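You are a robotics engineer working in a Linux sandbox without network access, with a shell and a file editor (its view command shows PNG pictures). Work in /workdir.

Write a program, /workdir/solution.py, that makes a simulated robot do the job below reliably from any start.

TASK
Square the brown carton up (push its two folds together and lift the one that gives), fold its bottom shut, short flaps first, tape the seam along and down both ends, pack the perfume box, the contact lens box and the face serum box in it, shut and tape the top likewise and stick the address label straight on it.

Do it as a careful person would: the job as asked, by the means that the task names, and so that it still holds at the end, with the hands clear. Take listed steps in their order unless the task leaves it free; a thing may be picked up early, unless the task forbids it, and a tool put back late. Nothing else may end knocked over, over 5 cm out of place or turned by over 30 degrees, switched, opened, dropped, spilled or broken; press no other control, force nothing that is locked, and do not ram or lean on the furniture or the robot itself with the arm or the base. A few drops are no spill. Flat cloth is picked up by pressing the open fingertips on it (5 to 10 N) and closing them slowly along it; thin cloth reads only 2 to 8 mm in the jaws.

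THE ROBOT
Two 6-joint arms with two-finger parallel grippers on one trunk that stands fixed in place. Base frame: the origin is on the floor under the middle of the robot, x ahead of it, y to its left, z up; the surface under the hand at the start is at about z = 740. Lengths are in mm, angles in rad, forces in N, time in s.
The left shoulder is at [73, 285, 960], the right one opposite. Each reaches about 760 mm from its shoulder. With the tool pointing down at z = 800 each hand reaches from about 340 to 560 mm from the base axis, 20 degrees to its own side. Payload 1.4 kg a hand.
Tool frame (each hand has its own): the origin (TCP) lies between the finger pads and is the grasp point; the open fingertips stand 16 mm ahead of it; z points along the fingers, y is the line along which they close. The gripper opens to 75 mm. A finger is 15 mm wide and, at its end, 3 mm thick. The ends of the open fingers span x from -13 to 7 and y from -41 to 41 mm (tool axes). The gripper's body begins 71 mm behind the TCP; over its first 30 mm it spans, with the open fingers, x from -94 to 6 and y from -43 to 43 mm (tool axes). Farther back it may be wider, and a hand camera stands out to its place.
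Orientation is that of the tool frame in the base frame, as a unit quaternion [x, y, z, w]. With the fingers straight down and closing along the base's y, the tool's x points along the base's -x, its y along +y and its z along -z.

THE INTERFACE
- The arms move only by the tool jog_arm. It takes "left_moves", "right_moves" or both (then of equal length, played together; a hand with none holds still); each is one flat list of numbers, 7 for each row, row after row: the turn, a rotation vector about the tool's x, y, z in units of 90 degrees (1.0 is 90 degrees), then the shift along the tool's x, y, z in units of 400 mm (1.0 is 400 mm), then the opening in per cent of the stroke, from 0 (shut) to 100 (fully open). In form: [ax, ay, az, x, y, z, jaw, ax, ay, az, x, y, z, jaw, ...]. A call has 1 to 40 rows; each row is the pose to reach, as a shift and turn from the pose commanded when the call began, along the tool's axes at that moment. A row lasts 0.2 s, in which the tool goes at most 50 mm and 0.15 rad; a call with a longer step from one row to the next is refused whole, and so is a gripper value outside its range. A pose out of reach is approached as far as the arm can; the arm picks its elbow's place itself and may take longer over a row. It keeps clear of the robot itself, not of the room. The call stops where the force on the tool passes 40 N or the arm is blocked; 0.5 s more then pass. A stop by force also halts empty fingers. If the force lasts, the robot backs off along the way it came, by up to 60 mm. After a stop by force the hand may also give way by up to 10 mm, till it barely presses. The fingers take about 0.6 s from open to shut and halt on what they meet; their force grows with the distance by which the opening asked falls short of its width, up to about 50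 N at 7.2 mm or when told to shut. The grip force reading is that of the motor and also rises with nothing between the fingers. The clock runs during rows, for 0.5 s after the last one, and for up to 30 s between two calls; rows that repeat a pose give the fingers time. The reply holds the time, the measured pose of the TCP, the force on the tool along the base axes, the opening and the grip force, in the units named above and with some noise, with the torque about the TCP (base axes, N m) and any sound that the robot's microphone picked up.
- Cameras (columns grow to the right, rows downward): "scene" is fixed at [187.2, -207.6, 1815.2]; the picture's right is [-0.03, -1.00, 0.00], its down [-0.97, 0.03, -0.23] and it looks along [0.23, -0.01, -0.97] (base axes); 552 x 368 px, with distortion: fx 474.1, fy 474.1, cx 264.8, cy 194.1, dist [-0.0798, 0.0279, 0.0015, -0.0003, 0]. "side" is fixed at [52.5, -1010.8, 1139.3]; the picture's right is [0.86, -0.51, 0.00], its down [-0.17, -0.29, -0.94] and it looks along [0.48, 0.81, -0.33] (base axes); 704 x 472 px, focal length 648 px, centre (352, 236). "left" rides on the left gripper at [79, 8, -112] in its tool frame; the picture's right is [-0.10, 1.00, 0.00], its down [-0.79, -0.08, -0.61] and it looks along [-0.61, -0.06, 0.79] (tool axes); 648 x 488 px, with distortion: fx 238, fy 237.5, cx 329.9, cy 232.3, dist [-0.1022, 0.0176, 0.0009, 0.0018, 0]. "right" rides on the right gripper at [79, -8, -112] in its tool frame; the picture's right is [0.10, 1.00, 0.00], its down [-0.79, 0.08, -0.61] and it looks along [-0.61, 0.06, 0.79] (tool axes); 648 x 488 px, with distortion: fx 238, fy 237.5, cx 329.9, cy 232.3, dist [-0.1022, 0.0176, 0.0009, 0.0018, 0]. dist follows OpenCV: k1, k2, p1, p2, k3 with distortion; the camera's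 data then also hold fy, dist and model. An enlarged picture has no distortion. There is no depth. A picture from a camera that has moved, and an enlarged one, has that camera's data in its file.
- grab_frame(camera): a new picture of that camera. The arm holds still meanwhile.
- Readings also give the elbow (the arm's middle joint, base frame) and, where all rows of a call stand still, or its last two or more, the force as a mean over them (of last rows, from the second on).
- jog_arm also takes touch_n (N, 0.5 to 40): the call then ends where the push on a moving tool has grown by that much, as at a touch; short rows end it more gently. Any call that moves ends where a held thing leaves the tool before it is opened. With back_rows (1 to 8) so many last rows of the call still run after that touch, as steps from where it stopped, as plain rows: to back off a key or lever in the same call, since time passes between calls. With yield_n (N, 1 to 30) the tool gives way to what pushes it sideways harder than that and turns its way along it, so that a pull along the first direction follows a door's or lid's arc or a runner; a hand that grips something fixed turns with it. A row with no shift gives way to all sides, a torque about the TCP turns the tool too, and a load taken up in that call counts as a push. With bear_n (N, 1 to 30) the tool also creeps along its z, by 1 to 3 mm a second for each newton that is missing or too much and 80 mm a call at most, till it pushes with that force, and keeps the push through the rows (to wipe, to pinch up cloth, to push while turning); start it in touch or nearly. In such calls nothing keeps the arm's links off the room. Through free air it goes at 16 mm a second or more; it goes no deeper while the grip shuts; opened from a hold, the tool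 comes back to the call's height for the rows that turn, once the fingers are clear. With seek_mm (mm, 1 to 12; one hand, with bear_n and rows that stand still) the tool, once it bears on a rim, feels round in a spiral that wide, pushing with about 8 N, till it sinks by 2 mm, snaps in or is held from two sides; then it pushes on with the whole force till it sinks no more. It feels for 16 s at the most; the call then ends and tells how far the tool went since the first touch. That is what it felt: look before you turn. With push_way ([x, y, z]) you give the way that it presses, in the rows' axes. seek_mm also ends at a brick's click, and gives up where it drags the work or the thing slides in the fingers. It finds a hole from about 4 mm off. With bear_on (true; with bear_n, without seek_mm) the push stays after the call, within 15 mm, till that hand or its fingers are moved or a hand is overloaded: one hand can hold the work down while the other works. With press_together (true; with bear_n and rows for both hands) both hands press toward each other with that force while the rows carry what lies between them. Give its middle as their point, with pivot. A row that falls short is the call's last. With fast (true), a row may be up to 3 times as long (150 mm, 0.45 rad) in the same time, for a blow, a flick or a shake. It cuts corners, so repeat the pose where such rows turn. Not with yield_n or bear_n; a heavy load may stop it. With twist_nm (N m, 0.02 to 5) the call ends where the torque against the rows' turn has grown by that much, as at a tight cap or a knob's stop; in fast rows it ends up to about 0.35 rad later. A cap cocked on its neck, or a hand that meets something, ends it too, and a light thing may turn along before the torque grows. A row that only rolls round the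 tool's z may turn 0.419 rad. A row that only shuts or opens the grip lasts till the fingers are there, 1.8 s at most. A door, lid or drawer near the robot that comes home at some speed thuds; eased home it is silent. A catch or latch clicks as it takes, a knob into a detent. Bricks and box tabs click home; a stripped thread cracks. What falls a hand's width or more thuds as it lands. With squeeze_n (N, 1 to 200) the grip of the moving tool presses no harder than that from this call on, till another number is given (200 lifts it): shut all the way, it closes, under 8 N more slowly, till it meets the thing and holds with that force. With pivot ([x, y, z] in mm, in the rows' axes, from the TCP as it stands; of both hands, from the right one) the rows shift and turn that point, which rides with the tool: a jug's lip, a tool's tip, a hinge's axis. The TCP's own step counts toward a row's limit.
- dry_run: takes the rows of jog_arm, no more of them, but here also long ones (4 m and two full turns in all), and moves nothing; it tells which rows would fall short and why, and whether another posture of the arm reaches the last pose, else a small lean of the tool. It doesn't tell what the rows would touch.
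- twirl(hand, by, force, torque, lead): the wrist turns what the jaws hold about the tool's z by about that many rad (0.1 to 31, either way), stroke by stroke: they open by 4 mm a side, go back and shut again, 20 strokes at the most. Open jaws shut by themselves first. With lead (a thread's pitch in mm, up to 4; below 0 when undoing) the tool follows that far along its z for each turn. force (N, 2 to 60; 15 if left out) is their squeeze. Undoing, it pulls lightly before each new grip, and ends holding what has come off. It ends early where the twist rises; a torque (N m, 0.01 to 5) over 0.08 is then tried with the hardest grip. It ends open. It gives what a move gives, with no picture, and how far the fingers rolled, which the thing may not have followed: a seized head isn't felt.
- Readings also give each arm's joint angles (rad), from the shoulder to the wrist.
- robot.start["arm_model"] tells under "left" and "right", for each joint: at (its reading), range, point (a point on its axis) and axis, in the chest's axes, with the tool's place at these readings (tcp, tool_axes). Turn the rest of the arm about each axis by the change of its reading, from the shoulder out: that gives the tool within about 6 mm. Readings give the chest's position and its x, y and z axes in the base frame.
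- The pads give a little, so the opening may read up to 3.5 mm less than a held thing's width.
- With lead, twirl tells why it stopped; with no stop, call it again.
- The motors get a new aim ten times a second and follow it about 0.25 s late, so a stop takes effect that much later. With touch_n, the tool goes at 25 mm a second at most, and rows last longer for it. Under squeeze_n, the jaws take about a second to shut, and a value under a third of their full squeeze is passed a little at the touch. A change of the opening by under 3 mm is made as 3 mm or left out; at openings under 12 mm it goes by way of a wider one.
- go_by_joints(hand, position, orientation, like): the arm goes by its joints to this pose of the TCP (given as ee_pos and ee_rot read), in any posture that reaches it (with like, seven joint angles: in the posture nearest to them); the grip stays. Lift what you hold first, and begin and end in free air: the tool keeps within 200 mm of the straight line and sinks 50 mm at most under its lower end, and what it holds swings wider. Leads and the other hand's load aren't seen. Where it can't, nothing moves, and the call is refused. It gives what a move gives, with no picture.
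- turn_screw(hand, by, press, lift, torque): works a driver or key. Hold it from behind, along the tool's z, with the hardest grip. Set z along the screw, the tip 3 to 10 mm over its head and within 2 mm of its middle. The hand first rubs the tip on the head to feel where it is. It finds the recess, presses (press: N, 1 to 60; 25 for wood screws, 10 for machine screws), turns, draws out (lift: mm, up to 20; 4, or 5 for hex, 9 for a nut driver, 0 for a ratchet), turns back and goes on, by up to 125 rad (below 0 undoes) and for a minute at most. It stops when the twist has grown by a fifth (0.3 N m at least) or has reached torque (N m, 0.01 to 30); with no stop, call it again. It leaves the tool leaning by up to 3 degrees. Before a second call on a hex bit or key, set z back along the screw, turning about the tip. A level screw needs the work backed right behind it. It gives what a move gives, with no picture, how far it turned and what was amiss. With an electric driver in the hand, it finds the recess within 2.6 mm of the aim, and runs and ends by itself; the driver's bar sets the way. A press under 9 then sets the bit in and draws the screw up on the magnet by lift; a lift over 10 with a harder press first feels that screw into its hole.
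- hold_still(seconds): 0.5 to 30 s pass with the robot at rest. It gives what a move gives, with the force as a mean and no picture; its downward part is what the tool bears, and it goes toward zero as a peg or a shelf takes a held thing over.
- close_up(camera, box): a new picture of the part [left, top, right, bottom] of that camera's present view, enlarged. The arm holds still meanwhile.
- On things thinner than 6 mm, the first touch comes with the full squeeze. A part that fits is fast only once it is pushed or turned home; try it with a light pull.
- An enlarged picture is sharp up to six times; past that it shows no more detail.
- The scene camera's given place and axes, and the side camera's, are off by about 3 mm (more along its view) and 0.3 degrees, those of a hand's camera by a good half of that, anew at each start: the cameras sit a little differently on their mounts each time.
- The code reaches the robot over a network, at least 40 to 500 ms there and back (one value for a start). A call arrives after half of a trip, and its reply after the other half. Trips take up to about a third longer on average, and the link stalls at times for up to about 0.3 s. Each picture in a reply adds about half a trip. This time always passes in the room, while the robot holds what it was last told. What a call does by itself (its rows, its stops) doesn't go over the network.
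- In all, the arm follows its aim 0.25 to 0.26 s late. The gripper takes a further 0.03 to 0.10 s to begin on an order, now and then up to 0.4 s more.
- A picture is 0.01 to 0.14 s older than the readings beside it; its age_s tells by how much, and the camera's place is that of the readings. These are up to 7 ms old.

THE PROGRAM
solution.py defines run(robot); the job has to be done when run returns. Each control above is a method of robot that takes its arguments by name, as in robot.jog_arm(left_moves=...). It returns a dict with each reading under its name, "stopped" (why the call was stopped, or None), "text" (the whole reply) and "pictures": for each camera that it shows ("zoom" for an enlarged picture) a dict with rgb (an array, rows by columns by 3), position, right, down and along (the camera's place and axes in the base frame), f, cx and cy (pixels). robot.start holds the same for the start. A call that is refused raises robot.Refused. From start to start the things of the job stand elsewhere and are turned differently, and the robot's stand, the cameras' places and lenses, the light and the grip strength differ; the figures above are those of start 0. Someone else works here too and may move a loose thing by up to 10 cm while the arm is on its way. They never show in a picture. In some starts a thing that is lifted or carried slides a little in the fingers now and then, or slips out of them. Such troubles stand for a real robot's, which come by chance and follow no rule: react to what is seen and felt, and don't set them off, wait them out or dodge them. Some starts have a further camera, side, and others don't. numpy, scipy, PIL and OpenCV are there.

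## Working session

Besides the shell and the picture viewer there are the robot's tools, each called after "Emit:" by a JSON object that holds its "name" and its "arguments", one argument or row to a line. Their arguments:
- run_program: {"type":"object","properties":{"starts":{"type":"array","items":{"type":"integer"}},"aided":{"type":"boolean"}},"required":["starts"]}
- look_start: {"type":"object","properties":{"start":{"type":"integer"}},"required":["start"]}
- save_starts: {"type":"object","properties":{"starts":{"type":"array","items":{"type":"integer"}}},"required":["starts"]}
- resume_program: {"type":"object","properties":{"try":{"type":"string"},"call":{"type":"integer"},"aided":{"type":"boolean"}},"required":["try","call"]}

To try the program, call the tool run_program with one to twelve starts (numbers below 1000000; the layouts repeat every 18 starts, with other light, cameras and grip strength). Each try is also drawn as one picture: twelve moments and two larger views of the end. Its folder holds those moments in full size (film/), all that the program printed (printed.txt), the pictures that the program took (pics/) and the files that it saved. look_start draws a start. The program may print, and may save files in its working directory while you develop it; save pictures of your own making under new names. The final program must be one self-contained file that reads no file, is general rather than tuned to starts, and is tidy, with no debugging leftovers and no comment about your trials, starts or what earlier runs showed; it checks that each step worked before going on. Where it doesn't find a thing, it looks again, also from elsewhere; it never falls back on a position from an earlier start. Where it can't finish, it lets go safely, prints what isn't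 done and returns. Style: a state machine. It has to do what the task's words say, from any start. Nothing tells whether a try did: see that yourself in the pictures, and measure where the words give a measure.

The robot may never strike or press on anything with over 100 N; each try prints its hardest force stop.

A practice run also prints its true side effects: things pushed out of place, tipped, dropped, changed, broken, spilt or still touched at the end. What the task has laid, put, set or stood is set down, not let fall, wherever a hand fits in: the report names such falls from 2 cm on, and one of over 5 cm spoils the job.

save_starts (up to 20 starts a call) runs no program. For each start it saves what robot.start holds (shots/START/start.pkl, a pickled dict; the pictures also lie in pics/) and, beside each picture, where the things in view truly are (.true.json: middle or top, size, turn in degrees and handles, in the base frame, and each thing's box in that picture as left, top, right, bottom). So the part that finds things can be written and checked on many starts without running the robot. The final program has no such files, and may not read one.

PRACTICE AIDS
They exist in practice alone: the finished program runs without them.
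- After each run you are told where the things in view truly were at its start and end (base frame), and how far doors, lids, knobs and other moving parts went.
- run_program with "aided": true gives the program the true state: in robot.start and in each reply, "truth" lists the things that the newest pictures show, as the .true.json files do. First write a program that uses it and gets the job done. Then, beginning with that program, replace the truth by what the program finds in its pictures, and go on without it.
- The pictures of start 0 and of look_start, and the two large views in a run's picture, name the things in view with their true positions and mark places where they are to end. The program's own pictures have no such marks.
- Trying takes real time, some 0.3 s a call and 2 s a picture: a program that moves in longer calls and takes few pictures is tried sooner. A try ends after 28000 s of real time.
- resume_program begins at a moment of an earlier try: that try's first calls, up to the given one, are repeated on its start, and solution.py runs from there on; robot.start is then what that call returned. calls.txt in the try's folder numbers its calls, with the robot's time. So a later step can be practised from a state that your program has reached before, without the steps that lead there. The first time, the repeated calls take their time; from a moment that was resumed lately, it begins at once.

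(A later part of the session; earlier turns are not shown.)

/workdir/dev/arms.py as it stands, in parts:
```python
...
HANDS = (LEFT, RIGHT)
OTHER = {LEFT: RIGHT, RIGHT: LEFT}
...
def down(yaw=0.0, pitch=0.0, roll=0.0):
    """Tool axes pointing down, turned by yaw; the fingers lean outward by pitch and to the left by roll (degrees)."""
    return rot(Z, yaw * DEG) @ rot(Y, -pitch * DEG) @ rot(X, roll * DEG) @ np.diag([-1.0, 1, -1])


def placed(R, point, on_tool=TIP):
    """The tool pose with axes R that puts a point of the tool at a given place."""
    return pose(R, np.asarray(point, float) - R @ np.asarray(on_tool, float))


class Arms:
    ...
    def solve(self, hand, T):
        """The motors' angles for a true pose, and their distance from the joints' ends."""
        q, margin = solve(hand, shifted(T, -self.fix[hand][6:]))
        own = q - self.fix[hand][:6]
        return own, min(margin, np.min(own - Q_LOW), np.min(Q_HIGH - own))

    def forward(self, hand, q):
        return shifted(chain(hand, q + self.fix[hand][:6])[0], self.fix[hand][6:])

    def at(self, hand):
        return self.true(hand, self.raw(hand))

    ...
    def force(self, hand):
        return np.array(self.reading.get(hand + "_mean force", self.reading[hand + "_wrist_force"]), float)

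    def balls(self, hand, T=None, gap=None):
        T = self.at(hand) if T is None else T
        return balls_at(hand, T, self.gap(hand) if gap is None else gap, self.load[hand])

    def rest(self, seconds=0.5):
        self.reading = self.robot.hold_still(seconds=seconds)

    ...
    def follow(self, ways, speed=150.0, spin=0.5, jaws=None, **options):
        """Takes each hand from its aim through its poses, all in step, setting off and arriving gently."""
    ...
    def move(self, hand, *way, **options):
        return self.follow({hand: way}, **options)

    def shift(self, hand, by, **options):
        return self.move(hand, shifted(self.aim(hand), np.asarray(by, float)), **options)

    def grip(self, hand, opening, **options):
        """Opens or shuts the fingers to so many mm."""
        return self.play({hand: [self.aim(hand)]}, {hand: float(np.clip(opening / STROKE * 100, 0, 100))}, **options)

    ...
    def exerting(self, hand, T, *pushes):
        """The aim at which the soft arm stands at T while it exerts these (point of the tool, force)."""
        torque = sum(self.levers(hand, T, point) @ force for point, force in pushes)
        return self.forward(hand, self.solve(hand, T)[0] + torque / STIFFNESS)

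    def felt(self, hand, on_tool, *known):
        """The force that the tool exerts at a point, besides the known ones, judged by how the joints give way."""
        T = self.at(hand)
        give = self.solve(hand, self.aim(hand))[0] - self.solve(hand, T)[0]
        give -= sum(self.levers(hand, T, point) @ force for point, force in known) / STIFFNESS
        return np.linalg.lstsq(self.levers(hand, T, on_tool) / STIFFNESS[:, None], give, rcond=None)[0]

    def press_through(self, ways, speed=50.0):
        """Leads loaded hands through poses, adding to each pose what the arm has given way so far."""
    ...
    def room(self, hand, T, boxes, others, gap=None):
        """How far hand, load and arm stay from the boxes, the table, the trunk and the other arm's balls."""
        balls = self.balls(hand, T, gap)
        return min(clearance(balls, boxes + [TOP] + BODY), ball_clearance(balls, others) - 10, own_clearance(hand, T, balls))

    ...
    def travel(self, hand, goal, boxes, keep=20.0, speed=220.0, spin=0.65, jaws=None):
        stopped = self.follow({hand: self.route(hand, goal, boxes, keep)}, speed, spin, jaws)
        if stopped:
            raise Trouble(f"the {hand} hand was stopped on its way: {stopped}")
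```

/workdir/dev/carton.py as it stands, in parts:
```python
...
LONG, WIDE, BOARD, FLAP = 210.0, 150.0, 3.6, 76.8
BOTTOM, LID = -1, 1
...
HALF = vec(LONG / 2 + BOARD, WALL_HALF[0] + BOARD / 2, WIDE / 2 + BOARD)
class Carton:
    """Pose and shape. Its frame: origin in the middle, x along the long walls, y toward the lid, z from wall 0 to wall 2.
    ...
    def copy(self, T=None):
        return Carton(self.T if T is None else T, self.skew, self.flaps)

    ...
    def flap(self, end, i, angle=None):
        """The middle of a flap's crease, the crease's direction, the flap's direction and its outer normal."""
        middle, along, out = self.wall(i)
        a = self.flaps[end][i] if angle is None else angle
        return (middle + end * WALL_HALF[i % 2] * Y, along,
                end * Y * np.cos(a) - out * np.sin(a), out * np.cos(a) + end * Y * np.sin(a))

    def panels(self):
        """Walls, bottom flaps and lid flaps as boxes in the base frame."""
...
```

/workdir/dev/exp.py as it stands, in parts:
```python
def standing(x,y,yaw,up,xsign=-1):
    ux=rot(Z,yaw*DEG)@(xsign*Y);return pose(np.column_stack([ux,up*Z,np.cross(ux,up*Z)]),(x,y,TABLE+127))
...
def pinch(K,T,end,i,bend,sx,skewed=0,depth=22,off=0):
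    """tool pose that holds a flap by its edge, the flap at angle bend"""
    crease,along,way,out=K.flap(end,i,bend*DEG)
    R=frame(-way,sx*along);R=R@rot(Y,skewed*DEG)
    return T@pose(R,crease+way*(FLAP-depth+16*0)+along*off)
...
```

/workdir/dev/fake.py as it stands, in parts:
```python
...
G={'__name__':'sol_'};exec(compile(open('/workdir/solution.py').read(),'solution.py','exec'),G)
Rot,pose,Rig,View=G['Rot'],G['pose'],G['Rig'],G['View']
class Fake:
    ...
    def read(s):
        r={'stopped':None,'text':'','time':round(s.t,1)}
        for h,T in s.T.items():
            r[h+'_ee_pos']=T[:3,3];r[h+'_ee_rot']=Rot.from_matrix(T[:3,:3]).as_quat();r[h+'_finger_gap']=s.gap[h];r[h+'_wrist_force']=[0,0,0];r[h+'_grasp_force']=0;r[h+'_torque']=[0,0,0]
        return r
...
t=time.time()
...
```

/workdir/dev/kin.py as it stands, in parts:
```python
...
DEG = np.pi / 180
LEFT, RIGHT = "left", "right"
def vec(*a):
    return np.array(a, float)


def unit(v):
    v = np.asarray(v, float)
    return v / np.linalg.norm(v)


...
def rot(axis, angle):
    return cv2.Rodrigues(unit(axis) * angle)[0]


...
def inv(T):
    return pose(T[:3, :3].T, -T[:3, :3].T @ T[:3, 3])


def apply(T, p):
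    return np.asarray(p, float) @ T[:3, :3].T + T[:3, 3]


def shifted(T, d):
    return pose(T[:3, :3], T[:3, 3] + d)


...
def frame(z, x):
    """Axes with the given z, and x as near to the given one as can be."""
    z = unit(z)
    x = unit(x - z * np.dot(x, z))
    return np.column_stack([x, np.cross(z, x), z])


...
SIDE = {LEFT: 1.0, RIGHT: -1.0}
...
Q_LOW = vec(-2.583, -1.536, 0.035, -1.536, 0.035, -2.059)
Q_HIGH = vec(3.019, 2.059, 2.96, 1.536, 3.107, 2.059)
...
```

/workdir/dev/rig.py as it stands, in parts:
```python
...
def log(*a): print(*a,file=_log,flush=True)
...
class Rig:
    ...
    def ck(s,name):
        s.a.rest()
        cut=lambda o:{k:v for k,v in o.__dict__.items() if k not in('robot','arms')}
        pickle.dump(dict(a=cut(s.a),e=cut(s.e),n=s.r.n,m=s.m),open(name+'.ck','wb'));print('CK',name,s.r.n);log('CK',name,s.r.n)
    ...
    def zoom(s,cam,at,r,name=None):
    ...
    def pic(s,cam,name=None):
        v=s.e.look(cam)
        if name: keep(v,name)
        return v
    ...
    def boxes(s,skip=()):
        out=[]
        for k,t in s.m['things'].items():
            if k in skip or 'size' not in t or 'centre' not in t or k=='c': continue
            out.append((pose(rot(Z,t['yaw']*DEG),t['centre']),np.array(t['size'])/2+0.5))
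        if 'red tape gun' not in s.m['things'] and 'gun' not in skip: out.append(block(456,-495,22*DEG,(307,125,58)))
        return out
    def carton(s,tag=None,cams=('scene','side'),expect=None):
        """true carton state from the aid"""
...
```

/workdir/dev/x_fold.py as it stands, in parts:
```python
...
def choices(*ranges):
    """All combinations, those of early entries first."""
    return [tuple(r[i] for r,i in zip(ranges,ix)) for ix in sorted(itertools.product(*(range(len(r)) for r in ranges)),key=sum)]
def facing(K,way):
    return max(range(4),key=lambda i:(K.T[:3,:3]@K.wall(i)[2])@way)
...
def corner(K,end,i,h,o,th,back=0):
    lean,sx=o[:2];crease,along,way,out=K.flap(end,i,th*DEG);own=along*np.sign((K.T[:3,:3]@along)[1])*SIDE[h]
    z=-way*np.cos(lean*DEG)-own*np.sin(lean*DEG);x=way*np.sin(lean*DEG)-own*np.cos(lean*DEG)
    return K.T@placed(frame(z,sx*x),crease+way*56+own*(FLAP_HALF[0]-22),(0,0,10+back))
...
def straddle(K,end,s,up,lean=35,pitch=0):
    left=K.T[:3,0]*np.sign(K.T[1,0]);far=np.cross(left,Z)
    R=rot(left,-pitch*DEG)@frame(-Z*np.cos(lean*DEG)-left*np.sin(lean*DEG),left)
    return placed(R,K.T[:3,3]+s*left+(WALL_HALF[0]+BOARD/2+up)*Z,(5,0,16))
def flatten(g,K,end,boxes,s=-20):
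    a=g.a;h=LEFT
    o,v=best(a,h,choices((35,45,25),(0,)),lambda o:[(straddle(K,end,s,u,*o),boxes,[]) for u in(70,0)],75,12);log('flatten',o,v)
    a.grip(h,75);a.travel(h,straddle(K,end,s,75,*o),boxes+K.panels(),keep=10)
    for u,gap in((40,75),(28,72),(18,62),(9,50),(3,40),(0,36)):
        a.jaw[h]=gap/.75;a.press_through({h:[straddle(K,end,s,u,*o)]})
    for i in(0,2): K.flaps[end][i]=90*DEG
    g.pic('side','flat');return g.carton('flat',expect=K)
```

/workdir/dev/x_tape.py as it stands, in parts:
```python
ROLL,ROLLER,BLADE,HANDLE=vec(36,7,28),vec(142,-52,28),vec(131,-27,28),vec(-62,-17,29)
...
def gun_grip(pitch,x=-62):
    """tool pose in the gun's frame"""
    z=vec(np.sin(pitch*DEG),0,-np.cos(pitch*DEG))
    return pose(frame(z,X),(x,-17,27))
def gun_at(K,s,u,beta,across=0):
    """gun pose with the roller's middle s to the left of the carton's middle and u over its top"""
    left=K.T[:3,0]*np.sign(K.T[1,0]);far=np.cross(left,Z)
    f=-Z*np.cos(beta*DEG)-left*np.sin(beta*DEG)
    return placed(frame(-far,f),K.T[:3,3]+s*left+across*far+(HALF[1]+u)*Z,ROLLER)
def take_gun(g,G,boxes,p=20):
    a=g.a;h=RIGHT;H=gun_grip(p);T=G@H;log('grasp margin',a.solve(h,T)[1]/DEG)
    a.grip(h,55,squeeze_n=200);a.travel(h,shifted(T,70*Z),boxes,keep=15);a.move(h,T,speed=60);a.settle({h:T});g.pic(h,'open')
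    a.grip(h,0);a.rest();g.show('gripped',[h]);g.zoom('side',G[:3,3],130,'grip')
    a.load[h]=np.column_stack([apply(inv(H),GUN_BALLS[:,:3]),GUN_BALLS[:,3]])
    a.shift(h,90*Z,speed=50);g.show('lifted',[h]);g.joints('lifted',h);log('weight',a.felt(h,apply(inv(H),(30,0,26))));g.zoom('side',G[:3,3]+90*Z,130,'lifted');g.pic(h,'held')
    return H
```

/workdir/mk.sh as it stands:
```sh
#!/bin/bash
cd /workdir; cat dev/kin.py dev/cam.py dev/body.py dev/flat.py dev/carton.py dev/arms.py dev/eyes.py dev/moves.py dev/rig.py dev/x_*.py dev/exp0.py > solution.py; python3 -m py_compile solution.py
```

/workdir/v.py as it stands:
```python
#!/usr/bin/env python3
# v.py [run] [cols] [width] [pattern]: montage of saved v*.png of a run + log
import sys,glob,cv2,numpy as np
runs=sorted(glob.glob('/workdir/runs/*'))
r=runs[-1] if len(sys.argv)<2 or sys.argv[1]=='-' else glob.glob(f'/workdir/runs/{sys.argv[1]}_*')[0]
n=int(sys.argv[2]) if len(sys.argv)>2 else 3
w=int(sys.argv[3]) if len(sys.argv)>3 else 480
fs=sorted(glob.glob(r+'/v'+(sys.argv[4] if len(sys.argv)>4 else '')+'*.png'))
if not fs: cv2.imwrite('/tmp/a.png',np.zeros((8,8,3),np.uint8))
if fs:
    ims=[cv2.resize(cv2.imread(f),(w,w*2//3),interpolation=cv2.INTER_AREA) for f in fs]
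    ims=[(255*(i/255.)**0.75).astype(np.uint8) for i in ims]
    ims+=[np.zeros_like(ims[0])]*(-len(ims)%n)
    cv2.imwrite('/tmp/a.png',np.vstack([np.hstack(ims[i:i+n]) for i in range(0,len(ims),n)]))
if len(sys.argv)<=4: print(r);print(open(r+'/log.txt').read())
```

View /tmp/a.png

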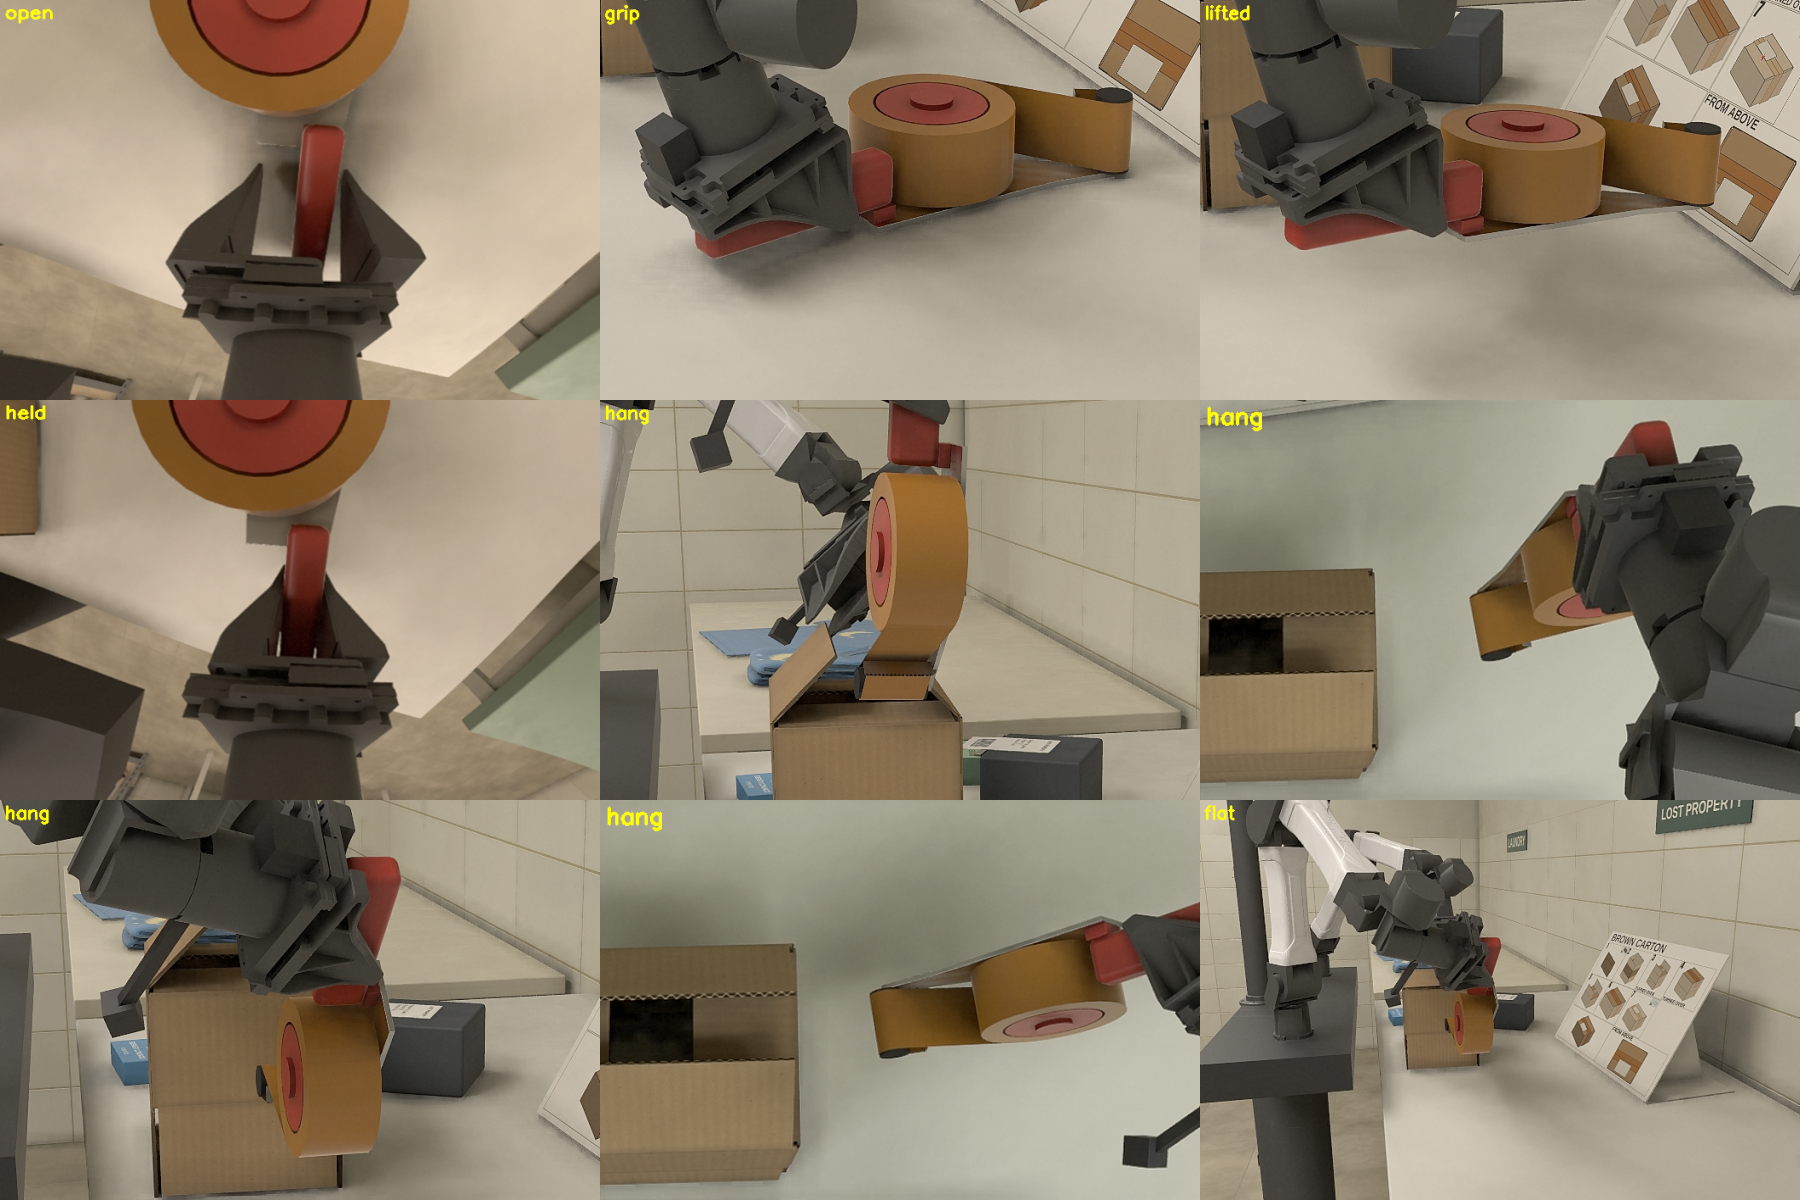

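```bash
cd /workdir
sed -i 's/^STIFFNESS = .*/STIFFNESS = vec(80, 80, 80, 16, 10, 10) * 1000/' dev/arms.py
cat >> dev/x_tape.py <<'EOF'
class Taper:
    def __init__(s,g,K):
        s.g,s.K,s.H=g,K,g.m['H'];s.left=K.T[:3,0]*np.sign(K.T[1,0]);s.far=np.cross(s.left,Z)
        s.roller=apply(inv(s.H),ROLLER);s.weight=(apply(inv(s.H),(30,0,26)),4*Z);s.axes=np.column_stack([s.far,s.left,Z]);s.bias=np.zeros(3)
    def aim(s,at,u,beta,fs=0,fu=0):
        return s.g.a.exerting(RIGHT,shifted(gun_at(s.K,at,u,beta)@s.H,s.bias),s.weight,(s.roller,fs*s.left+fu*Z))
    def tell(s,tag,pic=True,cam='side'):
        a=s.g.a;G=a.at(RIGHT)@inv(s.H);p=apply(G,ROLLER);F=a.felt(RIGHT,s.roller,s.weight)@s.axes
        f=G[:3,0]@s.axes;w=(p-s.K.T[:3,3])@s.axes-HALF[1]*Z
        log(tag,'roller',w,f'beta {np.arctan2(-f[1],-f[2])/DEG:.0f} axis',np.round(G[:3,2]@s.axes/DEG)[1:],'F',F,'read',-a.force(RIGHT)@s.axes-4*Z)
        if pic: s.g.zoom(cam,p+15*Z,85,tag)
        return w
EOF
cat > dev/exp0.py <<'EOF'
def run(robot):
    g=Rig(robot,('042','j'));a=g.a;K=g.carton('start');t=Taper(g,K);W=HALF[0]+12
    log('left tip',(apply(a.at(LEFT),(5,0,16))-K.T[:3,3])@t.axes-HALF[1]*Z)
    a.move(RIGHT,t.aim(-W-20,-45,-45),speed=60);w=t.tell('near',0);t.bias+=t.axes@(vec(0,-W-20,-45)-w)
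    a.move(RIGHT,t.aim(-W-5,-45,-45),speed=40);t.tell('5mm',0)
    a.move(RIGHT,t.aim(-W,-45,-45,4),speed=25);a.rest();t.tell('press');g.carton('  ')
    a.move(RIGHT,t.aim(-W,-25,-40,4),speed=30);t.tell('up20')
    a.move(RIGHT,t.aim(-W,0,-30,4),speed=30);t.tell('up45');g.carton('  ')
    a.move(RIGHT,*[t.aim(-HALF[0]-12*np.cos(c),12*np.sin(c),-30+c/DEG/6,4*np.cos(c),-6*np.sin(c)) for c in np.linspace(0,np.pi/2,4)],speed=30);t.tell('corner')
    a.move(RIGHT,t.aim(-85,12,-10,0,-6),speed=30);t.tell('top');g.carton('  ');g.zoom('scene',K.T[:3,3]+50*Z,130,'top')
    g.m['bias']=t.bias;g.ck('k')
EOF
./mk.sh && python3 dev/fake.py | grep -v dq
```

```text
left tip [ 18.5 -27.1   2.5]
near roller [  -0.1 -135.2  -30.2] beta -46 axis [-2. -2.] F [ 3.   3.9 -4.7] read [ 0.  0. -4.]
5mm roller [   0.5 -126.2  -45.4] beta -46 axis [-2. -2.] F [ 3.   3.9 -4.7] read [ 0.  0. -4.]
press roller [-20.9 -88.  -24.6] beta -53 axis [-5. -1.] F [ 2.6  4.2 -4.2] read [ 0.  0. -4.]
up20 roller [-19.  -86.1  -6. ] beta -48 axis [-5. -1.] F [ 2.8  4.5 -4.8] read [ 0.  0. -4.]
up45 roller [-14.2 -83.8  15.4] beta -37 axis [-5. -1.] F [ 2.7  4.2 -5.9] read [ 0.  0. -4.]
corner roller [  -7.5 -127.8  -16.7] beta -12 axis [0. 2.] F [ 0.6  1.2 -4.8] read [ 0.  0. -4.]
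top roller [ -12.1 -105.4  -19.6] beta -7 axis [-0.  3.] F [ 0.4  0.9 -4.5] read [ 0.  0. -4.]

cpu 0.0 sim 16
```

Emit:
{"name": "resume_program", "arguments": {
  "try": "042_start8",
  "call": 382,
  "aided": true
}}

```text
start 8: the program ran to its end; ended at 488 s after 23 calls; force stops 0; side effects: lp carton back bottom is still touched; lp carton front bottom is still touched; lp gun is still touched; picture: runs/043_start8/film.png
truly, at the start (base frame, mm): brown carton middle [340.0, -108.0, 742.0], turned -79.0 degrees; perfume box middle [357.0, 194.0, 758.0], turned 119.0 degrees; brown carton inside top [296.0, -117.0, 818.0], turned -79.0 degrees; contact lens box middle [272.0, 184.0, 753.0], turned 95.0 degrees; face serum box middle [526.0, 264.0, 757.0], turned -100.0 degrees; address label middle [535.0, 101.0, 815.0], turned -118.0 degrees; brown carton left wall middle [334.0, -79.0, 748.0], turned to 2.0 degrees (shut 90.0, open 0.0); brown carton left bottom flap middle [251.0, -96.0, 748.0], turned to 0.0 degrees (shut 90.0, open 0.0); brown carton front bottom flap middle [253.0, -126.0, 742.0], turned to 0.0 degrees (shut 90.0, open 0.0); brown carton left top flap middle [417.0, -62.0, 748.0], turned to 0.0 degrees (shut 90.0, open 0.0); brown carton back wall middle [370.0, -255.0, 751.0], turned to 178.0 degrees (shut 90.0, open 0.0); brown carton front top flap middle [427.0, -91.0, 742.0], turned to 0.0 degrees (shut 90.0, open 0.0); brown carton back bottom flap middle [283.0, -273.0, 751.0], turned to 0.0 degrees (shut 90.0, open 0.0); brown carton right wall middle [376.0, -285.0, 744.0], turned to 2.0 degrees (shut 90.0, open 0.0); brown carton right bottom flap middle [293.0, -302.0, 744.0], turned to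 -0.0 degrees (shut 90.0, open 0.0); brown carton back top flap middle [457.0, -238.0, 751.0], turned to 0.0 degrees (shut 90.0, open 0.0)
truly, at the end (base frame, mm): brown carton middle [268.0, -106.0, 866.0], turned -93.0 degrees; brown carton inside top [345.0, -110.0, 911.0], turned -93.0 degrees; contact lens box middle [272.0, 184.0, 753.0], turned 95.0 degrees; face serum box middle [526.0, 264.0, 757.0], turned -100.0 degrees; address label middle [535.0, 101.0, 815.0], turned -118.0 degrees; brown carton back bottom flap middle [383.0, -115.0, 917.0], turned to 90.2 degrees (shut 90.0, open 0.0); brown carton right bottom flap middle [342.0, -180.0, 913.0], turned to 90.0 degrees (shut 90.0, open 0.0); brown carton front bottom flap middle [306.0, -108.0, 917.0], turned to 90.3 degrees (shut 90.0, open 0.0); red tape gun middle [330.0, -269.0, 1060.0], turned 82.0 degrees; brown carton back wall middle [422.0, -118.0, 866.0], turned to 91.3 degrees (shut 90.0, open 0.0); brown carton left bottom flap middle [348.0, -43.0, 913.0], turned to 90.0 degrees (shut 90.0, open 0.0); brown carton right wall middle [339.0, -218.0, 866.0], turned to 88.7 degrees (shut 90.0, open 0.0); brown carton left wall middle [351.0, -5.0, 866.0], turned to 88.7 degrees (shut 90.0, open 0.0); brown carton back top flap middle [422.0, -118.0, 778.0], turned to 0.0 degrees (shut 90.0, open 0.0); brown carton right top flap middle [339.0, -218.0, 782.0], turned to -0.0 degrees (shut 90.0, open 0.0); brown carton front top flap middle [270.0, -106.0, 778.0], turned to 2.3 degrees (shut 90.0, open 0.0)
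truly, parts that move: brown carton left wall turns from 90 (shut) to 0 (open) degrees: 2 at the start, 2 to 88.9 on the way, 88.7 at the end; brown carton left bottom flap turns from 90 (shut) to 0 (open) degrees: 0 at the start, 0 to 90 on the way, 90 at the end; brown carton front bottom flap turns from 90 (shut) to 0 (open) degrees: 0 at the start, 0 to 90.3 on the way, 90.3 at the end; brown carton left top flap turns from 90 (shut) to 0 (open) degrees: 0 at the start, 0 to 0 on the way, 0 at the end; brown carton back wall turns from 90 (shut) to 0 (open) degrees: 178 at the start, 91.1 to 178 on the way, 91.3 at the end; brown carton front top flap turns from 90 (shut) to 0 (open) degrees: 0 at the start, 0 to 2.5 on the way, 2.3 at the end; brown carton back bottom flap turns from 90 (shut) to 0 (open) degrees: 0 at the start, 0 to 90.2 on the way, 90.2 at the end; brown carton right wall turns from 90 (shut) to 0 (open) degrees: 2 at the start, 2 to 88.9 on the way, 88.7 at the end
CK k 405
```

```bash
cd /workdir && ./v.py - 3 600 | cut -c1-250
```

```text
/workdir/runs/043_start8
start t=0 at [ 346.  -115.7  866.4] x [  -6 -100    0] y [   0    0 -100] skew 89 B [89 90 87 90] L [2 0 0 0] e1 lt
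left tip [ 18.5 -27.1   2.5]
near roller [   2.1 -143.5  -42.1] beta -44 axis [-0. -1.] F [ 1.5  1.6 -1.1] read [-1.4  0.9 -1.1]
5mm roller [  -3.4 -123.3  -43.1] beta -45 axis [-1. -1.] F [ 4.2  3.1 -1.9] read [ 0.   4.6 -0.9]
   TEXT[387] heard: rip
press roller [  -3.  -116.4  -46.5] beta -44 axis [-2. -1.] F [ 2.6  6.5 -1.6] read [-0.4  8.9 -1. ]
   t=474.9 at [ 344.9 -112.2  866.4] x [  -6 -100    0] y [   0    0 -100] skew 89 B [90 90 89 90] L [2 0 0 0] e1 lt
   TEXT[392] heard: rip
up20 roller [  -1.9 -115.8  -24. ] beta -39 axis [-2. -1.] F [ 2.3  6.3 -2.2] read [-0.5  5.7  3.9]
   TEXT[394] heard: rip, rip
up45 roller [  -2.  -106.1   10.6] beta -31 axis [-2. -2.] F [ 1.8  5.4 -3.8] read [0.1 5.2 0.6]
   t=480.7 at [ 344.8 -111.7  866.4] x [  -6 -100    0] y [   0    0 -100] skew 89 B [90 90 90 90] L [2 0 0 0] e1 lt
corner roller [ -8.5 -86.5  10.8] beta -19 axis [-1.  1.] F [-1.3 -2.7 -4.4] read [ 1.3 -0.4 -8.6]
   TEXT[400] heard: rip
top roller [  0.8 -79.   10. ] beta -11 axis [-0. -0.] F [-1.1 -0.7 -5. ] read [ 0.6  2.1 -5.3]
   t=485.7 at [ 344.9 -111.7  866.4] x [  -6 -100    0] y [   0    0 -100] skew 89 B [90 90 90 90] L [2 0 0 0] e1 lt
CK k 405
```

View /tmp/a.png

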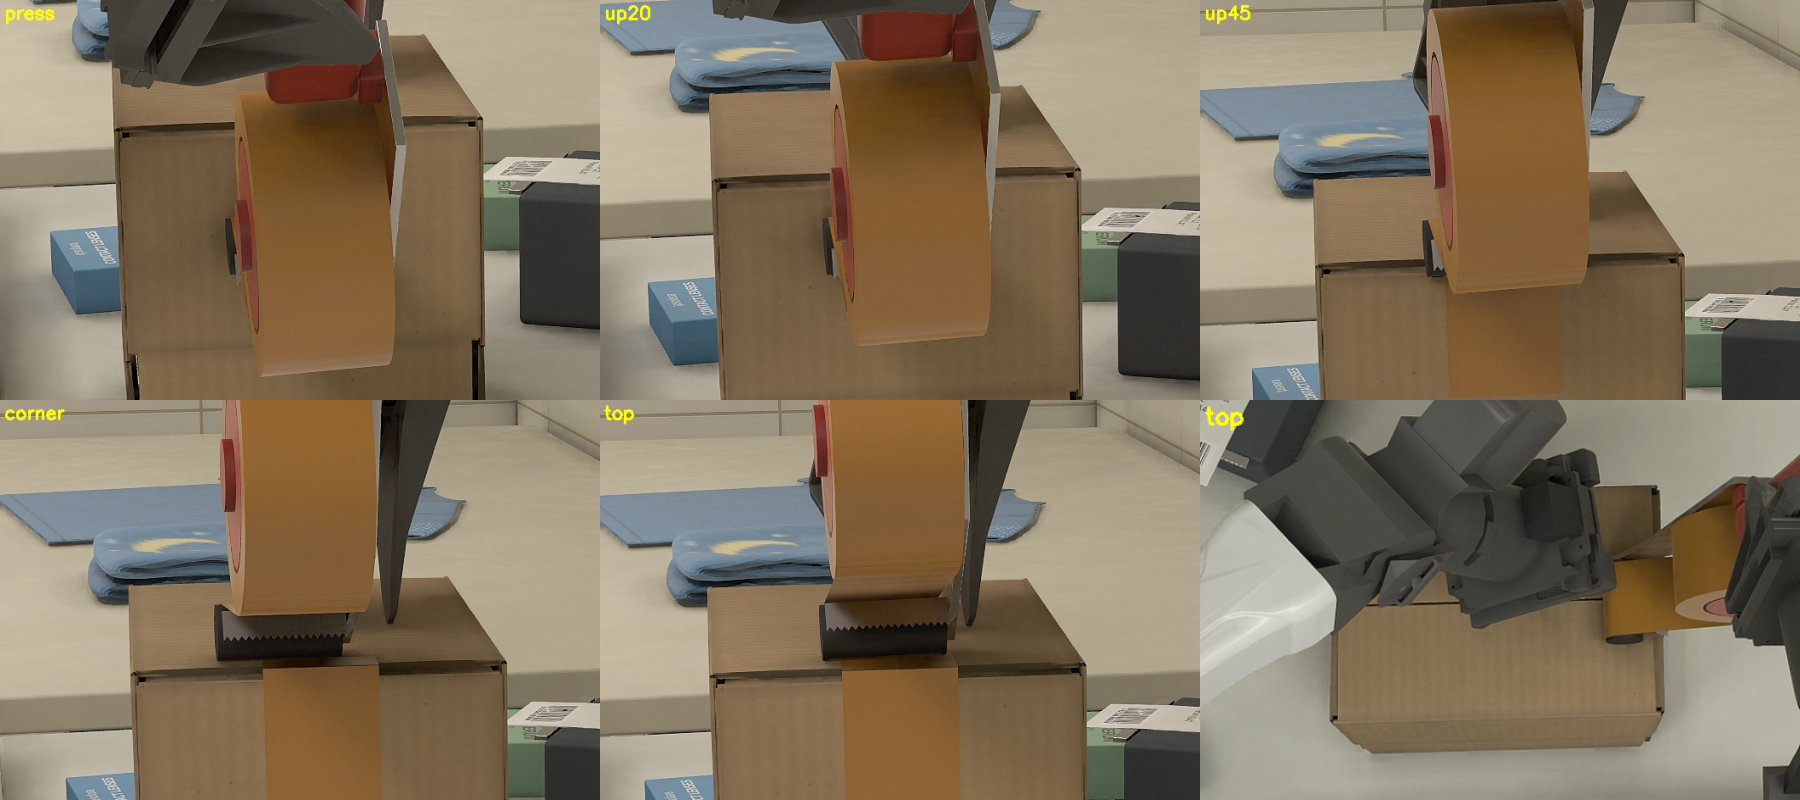

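```bash
cd /workdir
cat >> dev/x_tape.py <<'EOF'
def watch(g,h,point,sights,boxes,ds=(220,180,260,300),off=.3):
    a=g.a
    for sight,d,yaw in choices(sights,ds,sorted(range(-180,180,15),key=abs)):
        T=pose(frame(sight,rot(Z,yaw*DEG)@-Y)@rot(X,-off),point-unit(sight)*d)@inv(g.e.mount[h])
        if a.solve(h,T)[1]>0.1 and a.room(h,T,boxes,a.balls(OTHER[h]))>25:
            try: return a.travel(h,T,boxes,keep=10,jaws={h:100})
            except Trouble as x: log(x)
    log('no view')
EOF
cat > dev/exp0.py <<'EOF'
def run(robot):
    g=Rig(robot,('043','k'));a=g.a;K=g.carton('start');t=Taper(g,K);W=HALF[0]+12;t.bias=g.m['bias'];boxes=g.boxes(('gun',))
    for s in(-50,-10,30):
        give=a.solve(LEFT,a.aim(LEFT))[0]-a.solve(LEFT,a.at(LEFT))[0]
        L=a.forward(LEFT,a.solve(LEFT,straddle(K,BOTTOM,s+60,0))[0]+give)
        a.follow({RIGHT:[t.aim(s,12,s/8,1,-6)],LEFT:[L]},speed=40);t.tell(f's{s}',0);g.carton('  ');log('left tip',(apply(a.at(LEFT),(5,0,16))-K.T[:3,3])@t.axes-HALF[1]*Z)
    a.move(LEFT,straddle(K,BOTTOM,110,40),speed=60);K=g.carton('left off');g.zoom('side',K.T[:3,3]+60*Z,110,'leftoff')
    p=K.T[:3,3]+t.left*115+20*Z
    a.travel(LEFT,pose(down(40),(300,420,1000)),boxes+K.panels())
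    a.move(RIGHT,t.aim(70,12,25,1,-5),t.aim(100,12,42,1,-4),speed=35);t.tell('s100',0);g.carton('  ')
    a.move(RIGHT,*[t.aim(HALF[0]+12*np.sin(c),12*np.cos(c),45+c/DEG/9,np.cos(c)-2*np.sin(c),-3*np.cos(c)-2*np.sin(c)) for c in np.linspace(0,np.pi/2,4)],speed=25);t.tell('corner',0);g.carton('  ')
    watch(g,LEFT,p,[vec(-.6,-1,-.5),vec(-.3,-1,-.4),vec(.5,-1,-.3),vec(0,-1,-.2)],boxes+K.panels());g.zoom(LEFT,p,90,'corner');g.ck('l')
    for u in(-25,-55):
        a.move(RIGHT,t.aim(W,u,55,-2,-2),speed=25);t.tell(f'u{u}',0);g.carton('  ');g.zoom(LEFT,p,90,f'u{u}')
    for b in(40,30,20,10):
        R=gun_at(K,0,0,b)[:3,:3];d=R@(BLADE-ROLLER)@t.axes
        a.move(RIGHT,t.aim(HALF[0]+max(12,-d[1]),-55,b,-2,-2),speed=40);t.tell(f'b{b}',0);g.carton('  ');g.zoom(LEFT,p,90,f'b{b}')
    a.shift(RIGHT,t.left*25-10*Z,speed=30);t.tell('away',0);g.carton('  ');g.zoom(LEFT,p,90,'away')
EOF
./mk.sh && python3 dev/fake.py | grep -v roller
```

```text
left tip [-12.8  21.8 -12.1]
left tip [-0.  49.9 -0.1]
left tip [ 0.  89.9 -0.2]

cpu 0.1 sim 14Traceback (most recent call last):
  File "/workdir/dev/fake.py", line 33, in <module>
    try: G['run'](F)
         ~~~~~~~~^^^
  File "solution.py", line 1126, in run
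    a.move(RIGHT,t.aim(70,12,25,1,-5),t.aim(100,12,42,1,-4),speed=35);t.tell('s100',0);g.carton('  ')
    ~~~~~~^^^^^^^^^^^^^^^^^^^^^^^^^^^^^^^^^^^^^^^^^^^^^^^^^^^^^^^^^^^
  File "solution.py", line 578, in move
    return self.follow({hand: way}, **options)
           ~~~~~~~~~~~^^^^^^^^^^^^^^^^^^^^^^^^
  File "solution.py", line 575, in follow
    return self.play(paths, jaws, **options)
           ~~~~~~~~~^^^^^^^^^^^^^^^^^^^^^^^^
  File "solution.py", line 536, in play
    raise Trouble(f"the {hand} hand can't reach that far")
sol_.Trouble: the right hand can't reach that far
```

```bash
cd /workdir && cp dev/exp0.py /tmp/exp_keep.py && cat > dev/exp0.py <<'EOF'
def run(robot):
    g=Rig(robot,('043','k'));a=g.a;K=g.carton('start');t=Taper(g,K);W=HALF[0]+12;t.bias=g.m['bias'];log(a.fix[RIGHT][:6]/DEG,Q_LOW/DEG,Q_HIGH/DEG)
    for s,u,b in((70,12,25),(100,12,25),(100,12,42),(W,0,35),(W,0,45),(W,-55,45),(W,-55,55)):
        q,m=a.solve(RIGHT,gun_at(K,s,u,b)@t.H);q2,m2=a.solve(RIGHT,t.aim(s,u,b,-2,-2));log(s,u,b,q/DEG,round(m/DEG),q2/DEG,round(m2/DEG))
EOF
./mk.sh && python3 dev/fake.py
```

```text
[-0.6 -0.3 -0.6  0.8 -1.2  0.3] [-148.  -88.    2.  -88.    2. -118.] [173.  118.  169.6  88.  178.  118. ]
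70 12 25 [ 67.9  22.3  63.7  64.3 160.3  31.8] 18 [ 67.9  22.5  63.4  67.4 163.9  29.5] 14
100 12 25 [ 69.3  32.3  48.2  73.  160.9  35.2] 14 [ 69.3  32.6  47.6  76.4 164.4  32.9] 11
100 12 42 [ 72.1  58.4  14.3 101.4 166.4  39.7] -36 [ 72.1  58.3  14.4 104.3 169.1  38.6] -17
120.6 0 35 [ 71.8  56.8  14.3  96.2 164.5  39.6] -30 [ 71.7  56.7  14.3  99.1 167.5  38. ] -17
120.6 0 45 [ 73.1  62.3  14.3 103.9 167.2  43.4] -48 [ 73.   62.1  14.4 106.6 169.6  42.7] -19
120.6 -55 45 [ 73.1  67.3  14.3  98.9 167.2  43.4] -36 [ 73.   67.3  14.4 101.9 169.7  42.4] -17
120.6 -55 55 [ 74.   73.   14.3 108.7 169.5  49.2] -56 [ 73.9  72.7  14.4 111.2 171.1  49.1] -24

cpu 0.0 sim 0
```

```bash
cd /workdir && cat > dev/exp0.py <<'EOF'
def run(robot):
    g=Rig(robot,('041','h'));a=g.a;K=g.carton('start');g.m['things'].pop('red tape gun',0);boxes=g.boxes(('gun',))
    h=LEFT;i=facing(K,-X);o=(68,-1);b=K.flaps[BOTTOM][i]/DEG;N=K.copy(standing(430,-200,5,-1));N.T[2,3]=K.T[2,3]
    A,B=corner(K,BOTTOM,i,h,o,b),corner(N,BOTTOM,i,h,o,b)
    a.move(h,A,speed=60);a.grip(h,0,squeeze_n=35);a.move(h,shifted(A,12*Z),shifted(B,12*Z),speed=60);g.carton('air');a.move(h,B,speed=30)
    a.grip(h,22,squeeze_n=200);a.move(h,corner(N,BOTTOM,i,h,o,b,45),speed=60);K=g.carton('moved',expect=N)
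    G=pose(rot(Z,22*DEG),(456,-495,740))
    H=take_gun(g,G,boxes+K.panels(),15);g.m['H']=H;t=Taper(g,K)
    a.travel(RIGHT,t.aim(-160,-45,-45),boxes+K.panels(),keep=20);K=g.carton('gun');g.ck('j')
    K=flatten(g,K,BOTTOM,boxes,s=-15);t=Taper(g,K);W=HALF[0]+12
    tip=lambda:log('left tip',(apply(a.at(LEFT),(5,0,16))-K.T[:3,3])@t.axes-HALF[1]*Z)
    tip()
    a.move(RIGHT,t.aim(-W-20,-45,-45),speed=60);w=t.tell('near',0);t.bias+=t.axes@(vec(0,-W-20,-45)-w)
    a.move(RIGHT,t.aim(-W,-45,-45,2),speed=25);a.rest();t.tell('press',0)
    a.move(RIGHT,t.aim(-W,-20,-35,2,1),t.aim(-W,0,-25,1,1),speed=30);t.tell('up',0)
    a.move(RIGHT,*[t.aim(-HALF[0]-12*np.cos(c),12*np.sin(c),-25+c/DEG/9,np.cos(c),1-4*np.sin(c)) for c in np.linspace(0,np.pi/2,4)],speed=20);t.tell('corner')
    a.move(RIGHT,t.aim(-85,12,-10,1,-5),speed=30);t.tell('top',0);g.carton('  ')
    for s in(-50,-10,30):
        give=a.solve(LEFT,a.aim(LEFT))[0]-a.solve(LEFT,a.at(LEFT))[0]
        L=a.forward(LEFT,a.solve(LEFT,straddle(K,BOTTOM,s+60,0))[0]+give)
        a.follow({RIGHT:[t.aim(s,12,s/8,1,-5)],LEFT:[L]},speed=40);t.tell(f's{s}',0);g.carton('  ');tip()
    g.m['bias']=t.bias;g.ck('k')
    a.move(LEFT,straddle(K,BOTTOM,110,40),speed=60);K=g.carton('left off');g.zoom('side',K.T[:3,3]+60*Z,110,'leftoff')
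    p=K.T[:3,3]+t.left*115+20*Z
    a.travel(LEFT,pose(down(40),(300,420,1000)),boxes+K.panels())
    a.move(RIGHT,t.aim(70,12,25,1,-5),t.aim(100,12,42,1,-4),speed=35);t.tell('s100',0);g.carton('  ')
    a.move(RIGHT,*[t.aim(HALF[0]+12*np.sin(c),12*np.cos(c),45+c/DEG/9,np.cos(c)-1.5*np.sin(c),-3*np.cos(c)-1.5*np.sin(c)) for c in np.linspace(0,np.pi/2,4)],speed=25);t.tell('corner',0);g.carton('  ')
    watch(g,LEFT,p,[vec(-.6,-1,-.5),vec(-.3,-1,-.4),vec(.5,-1,-.3),vec(0,-1,-.2),vec(1,-1,-.3),vec(1,-.6,-.3)],boxes+K.panels());g.zoom(LEFT,p,90,'corner');g.ck('l')
    for u in(-25,-55):
        a.move(RIGHT,t.aim(W,u,55,-1.5,-1.5),speed=25);t.tell(f'u{u}',0);g.carton('  ');g.zoom(LEFT,p,90,f'u{u}')
    for b in(40,30,20,10):
        R=gun_at(K,0,0,b)[:3,:3];d=R@(BLADE-ROLLER)@t.axes
        a.move(RIGHT,t.aim(HALF[0]+max(12,-d[1]),-55,b,-1.5,-1.5),speed=40);t.tell(f'b{b}',0);g.carton('  ');g.zoom(LEFT,p,90,f'b{b}')
    a.shift(RIGHT,t.left*25-10*Z,speed=30);t.tell('away',0);g.carton('  ');g.zoom(LEFT,p,90,'away')
EOF
python3 - <<'EOF'
s=open('/workdir/dev/x_fold.py').read()
s=s.replace("a.travel(h,straddle(K,end,s,75,*o),boxes+K.panels(),keep=10)","a.travel(h,straddle(K,end,s,75,*o),boxes+K.panels(),keep=10);g.carton('over')")
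s=s.replace("a.press_through({h:[straddle(K,end,s,u,*o)]})","a.press_through({h:[straddle(K,end,s,u,*o)]});g.carton(f'  u{u}')")
open('/workdir/dev/x_fold.py','w').write(s)
s=open('/workdir/dev/x_tape.py').read()
s=s.replace(";g.pic(h,'open')","").replace(";g.zoom('side',G[:3,3],130,'grip')","").replace(";g.zoom('side',G[:3,3]+90*Z,130,'lifted');g.pic(h,'held')","")
open('/workdir/dev/x_tape.py','w').write(s)
EOF
./mk.sh && python3 dev/fake.py | grep -v roller
```

```text
grasp margin 4.28591348902346
lifted r dq [ 0. -0. -0.  0.  0.  0.] tau [0 0 0 0 0 0]
weight [-0. -0.  0.]
flatten (45, 0) -65.4610583071352

cpu 0.1 sim 27Traceback (most recent call last):
  File "/workdir/dev/fake.py", line 33, in <module>
    try: G['run'](F)
         ~~~~~~~~^^^
  File "solution.py", line 1126, in run
    K=flatten(g,K,BOTTOM,boxes,s=-15);t=Taper(g,K);W=HALF[0]+12
  File "solution.py", line 1074, in flatten
    a.grip(h,75);a.travel(h,straddle(K,end,s,75,*o),boxes+K.panels(),keep=10);g.carton('over')
                 ~~~~~~~~^^^^^^^^^^^^^^^^^^^^^^^^^^^^^^^^^^^^^^^^^^^^^^^^^^^^
  File "solution.py", line 679, in travel
    stopped = self.follow({hand: self.route(hand, goal, boxes, keep)}, speed, spin, jaws)
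                                 ~~~~~~~~~~^^^^^^^^^^^^^^^^^^^^^^^^^
  File "solution.py", line 636, in route
    raise Trouble(f"the {hand} hand can't reach that far")
sol_.Trouble: the left hand can't reach that far
```

```bash
cd /workdir && cat > /tmp/k.py <<'EOF'
for f in('off','x_tape','x_flip','x_fold'): exec(open(f'/workdir/dev/{f}.py').read())
def m(h,Ts): return min(solve(h,T)[1] for T in Ts)/DEG
def holdpose(K,h,o,bend,back=0,end=BOTTOM):
    i=facing(K,-X);R3=K.T[:3,:3];lean,off,sx=o;crease,along,way,out=K.flap(end,i,bend*DEG)
    own=along*np.sign((R3@along)[1])*SIDE[h];z=-way*np.cos(lean*DEG)-own*np.sin(lean*DEG)
    return K.T@placed(frame(z,sx*own),crease+way*(FLAP-32+back)+own*off)
def shortpose(K,h,o,th,gap=0,r=55,s=9,end=BOTTOM):
    R3=K.T[:3,:3];own=SIDE[h]*R3[:,0]*np.sign(R3[1,0]);far=np.cross(own,Z)*SIDE[h];i=facing(K,own)
    l0,l1,pitch,yaw=o;crease,along,way,out=K.flap(end,i,th*DEG);lean=np.interp(th,(0,90,150),(l0,l1,4));s=np.interp(th,(0,60,120),(s,s,20))
    R=rot(np.cross(far,Z),pitch*DEG)@frame(-Z*np.cos(lean*DEG)-own*np.sin(lean*DEG),-far)@rot(Z,yaw*DEG*SIDE[h])
    return placed(R,apply(K.T,crease+way*r+out*(BOARD/2+1.5+gap))+far*(s-WIDE/2),(5,0,16))
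for z in(867,792):
 print('z',z,'far near strad tape holdL holdR shortL shortR')
 for yaw in(0,12,24):
  for y in(-120,-160,-200):
   row=[]
   for x in(340,390,440):
    K=Carton(standing(x,y,yaw,-1));K.T[2,3]=z;r=[]
    for w in(X,-X): r.append(max(m(LEFT,[corner(K,BOTTOM,facing(K,w),LEFT,(l,-1),t,b) for t,b in((0,45),(0,0),(40,0),(76,0),(45,45))]) for l in(68,75,82,90)))
    r.append(max(m(LEFT,[straddle(K,BOTTOM,60,u,l) for u in(70,-15)]) for l in(25,35,45,55)))
    r.append(max(m(RIGHT,[gun_at(K,s,u,b)@gun_grip(p) for s,u,b in((-140,-45,-35),(-100,0,-15),(100,0,40),(120,0,45),(120,-55,52),(125,-55,15))]) for p in(15,)))
    for h in HANDS: r.append(max(m(h,[holdpose(K,h,o,b,k) for b,k in((0,50),(-17,0))]) for o in choices((35,45,25,55,65),(40,55,70),(1,-1))))
    for h in HANDS: r.append(max(m(h,[shortpose(K,h,o,t) for t in(0,50,100,150)]) for o in choices((40,30,50),(25,15,30),(-3,),(0,))))
    row.append(' '.join(f'{v:3.0f}' for v in r))
   print(f'{yaw:3} {y}',' | '.join(row))
EOF
python3 /tmp/k.py
```

```text
z 867 far near strad tape holdL holdR shortL shortR
  0 -120   9  16  49 -17  49  16  23  12 |  14  13  46   7  48  17  16  11 |  20  16  42   2  49  17  -2   8
  0 -160  12  20  53   8  49   7  17   8 |  17  19  49  11  55   9   7   7 |  23  21  34  15  51   9 -27   4
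  0 -200  16  23  55   9  57   2   8   4 |  21  24  42  12  57   4 -25   3 |  24  26  24  17  49   4 -40  -1
 12 -120   6  19  55  10  55   5  26   5 |  10  22  57  15  52   5  20   2 |  16  23  54  20  55   3  10  -5
 12 -160  11  24  55  11  55   1  21   1 |  14  27  61  16  57   1  13  -2 |  19  25  50  21  60  -0 -21  -9
 12 -200  15  29  62  11  61  -2  13  -3 |  19  29  54  17  60  -2 -19  -6 |  23  28  40  23  61  -4 -34 -14
 24 -120   7  18  54  14  56  -0  28  -3 |  10  25  57  20  56  -2  23  -9 |  14  27  60  26  59  -7  15 -24
 24 -160  13  20  59  15  59  -4  23  -6 |  15  26  58  21  63  -5  17 -12 |  19  32  58  27  61 -10  -8 -32
 24 -200  18  23  58  15  64  -6  16  -9 |  20  29  60  20  63  -8  -5 -16 |  23  35  49  23  62 -13 -29 -35
z 792 far near strad tape holdL holdR shortL shortR
  0 -120 -12  12  57   8  51  22  37  30 |  -3  13  55  10  47  29  30  28 |   5  11  44  14  55  32  17  24
  0 -160  -6  17  59   8  51  21  32  25 |   2  16  51  11  55  26  23  23 |   9  16  47  15  56  26 -19  20
  0 -200   0  21  55   9  58  19  23  20 |   7  19  52  12  57  21  -9  19 |  14  21  40  17  55  21 -32  15
 12 -120 -16  14  56  10  55  22  40  22 |  -8  16  60  15  54  22  34  18 |  -1  19  56  20  56  20  25  12
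 12 -160  -8  17  58  11  55  18  35  18 |  -2  21  61  16  59  18  28  14 |   5  24  57  21  59  16   5   8
 12 -200  -1  19  62  11  62  15  28  14 |   4  25  64  17  61  15   9  10 |  10  26  54  23  60  13 -26   4
 24 -120 -14   0  58  14  58  17  38  13 |  -9  10  56  20  56  15  37   7 |  -2  19  64  26  62  10  29  -2
 24 -160  -5   4  58  15  63  13  35  10 |  -1  13  63  21  63  12  31   4 |   4  21  61  27  64   8  15  -6
 24 -200   2   8  64  15  66  10  30   7 |   6  16  60  20  65   9  16   1 |  10  24  61  23  64   4 -21 -10
```

```bash
cd /workdir
python3 - <<'EOF'
s=open('/workdir/dev/exp0.py').read()
s=s.replace("standing(430,-200,5,-1)","standing(430,-190,10,-1)").replace("s=-15)","s=60)")
a=s.index("    for s in(-50,-10,30):");b=s.index("    g.m['bias']")
s=s[:a]+'''    for s in(-40,5):
        a.move(RIGHT,t.aim(s,12,s/8,1,-6),speed=40);t.tell(f's{s}',0);g.carton('  ');tip()
'''+s[b:]
s=s.replace("straddle(K,BOTTOM,110,40)","straddle(K,BOTTOM,85,45)")
open('/workdir/dev/exp0.py','w').write(s)
EOF
./mk.sh && python3 dev/fake.py | grep -v roller
```

```text
grasp margin 4.28591348902346
lifted r dq [ 0. -0. -0.  0.  0.  0.] tau [0 0 0 0 0 0]
weight [-0. -0.  0.]
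flatten (45, 0) 12
left tip [ 0. 60. -0.]
left tip [ 0. 60. -0.]
left tip [ 0. 60. -0.]

cpu 0.4 sim 92
```

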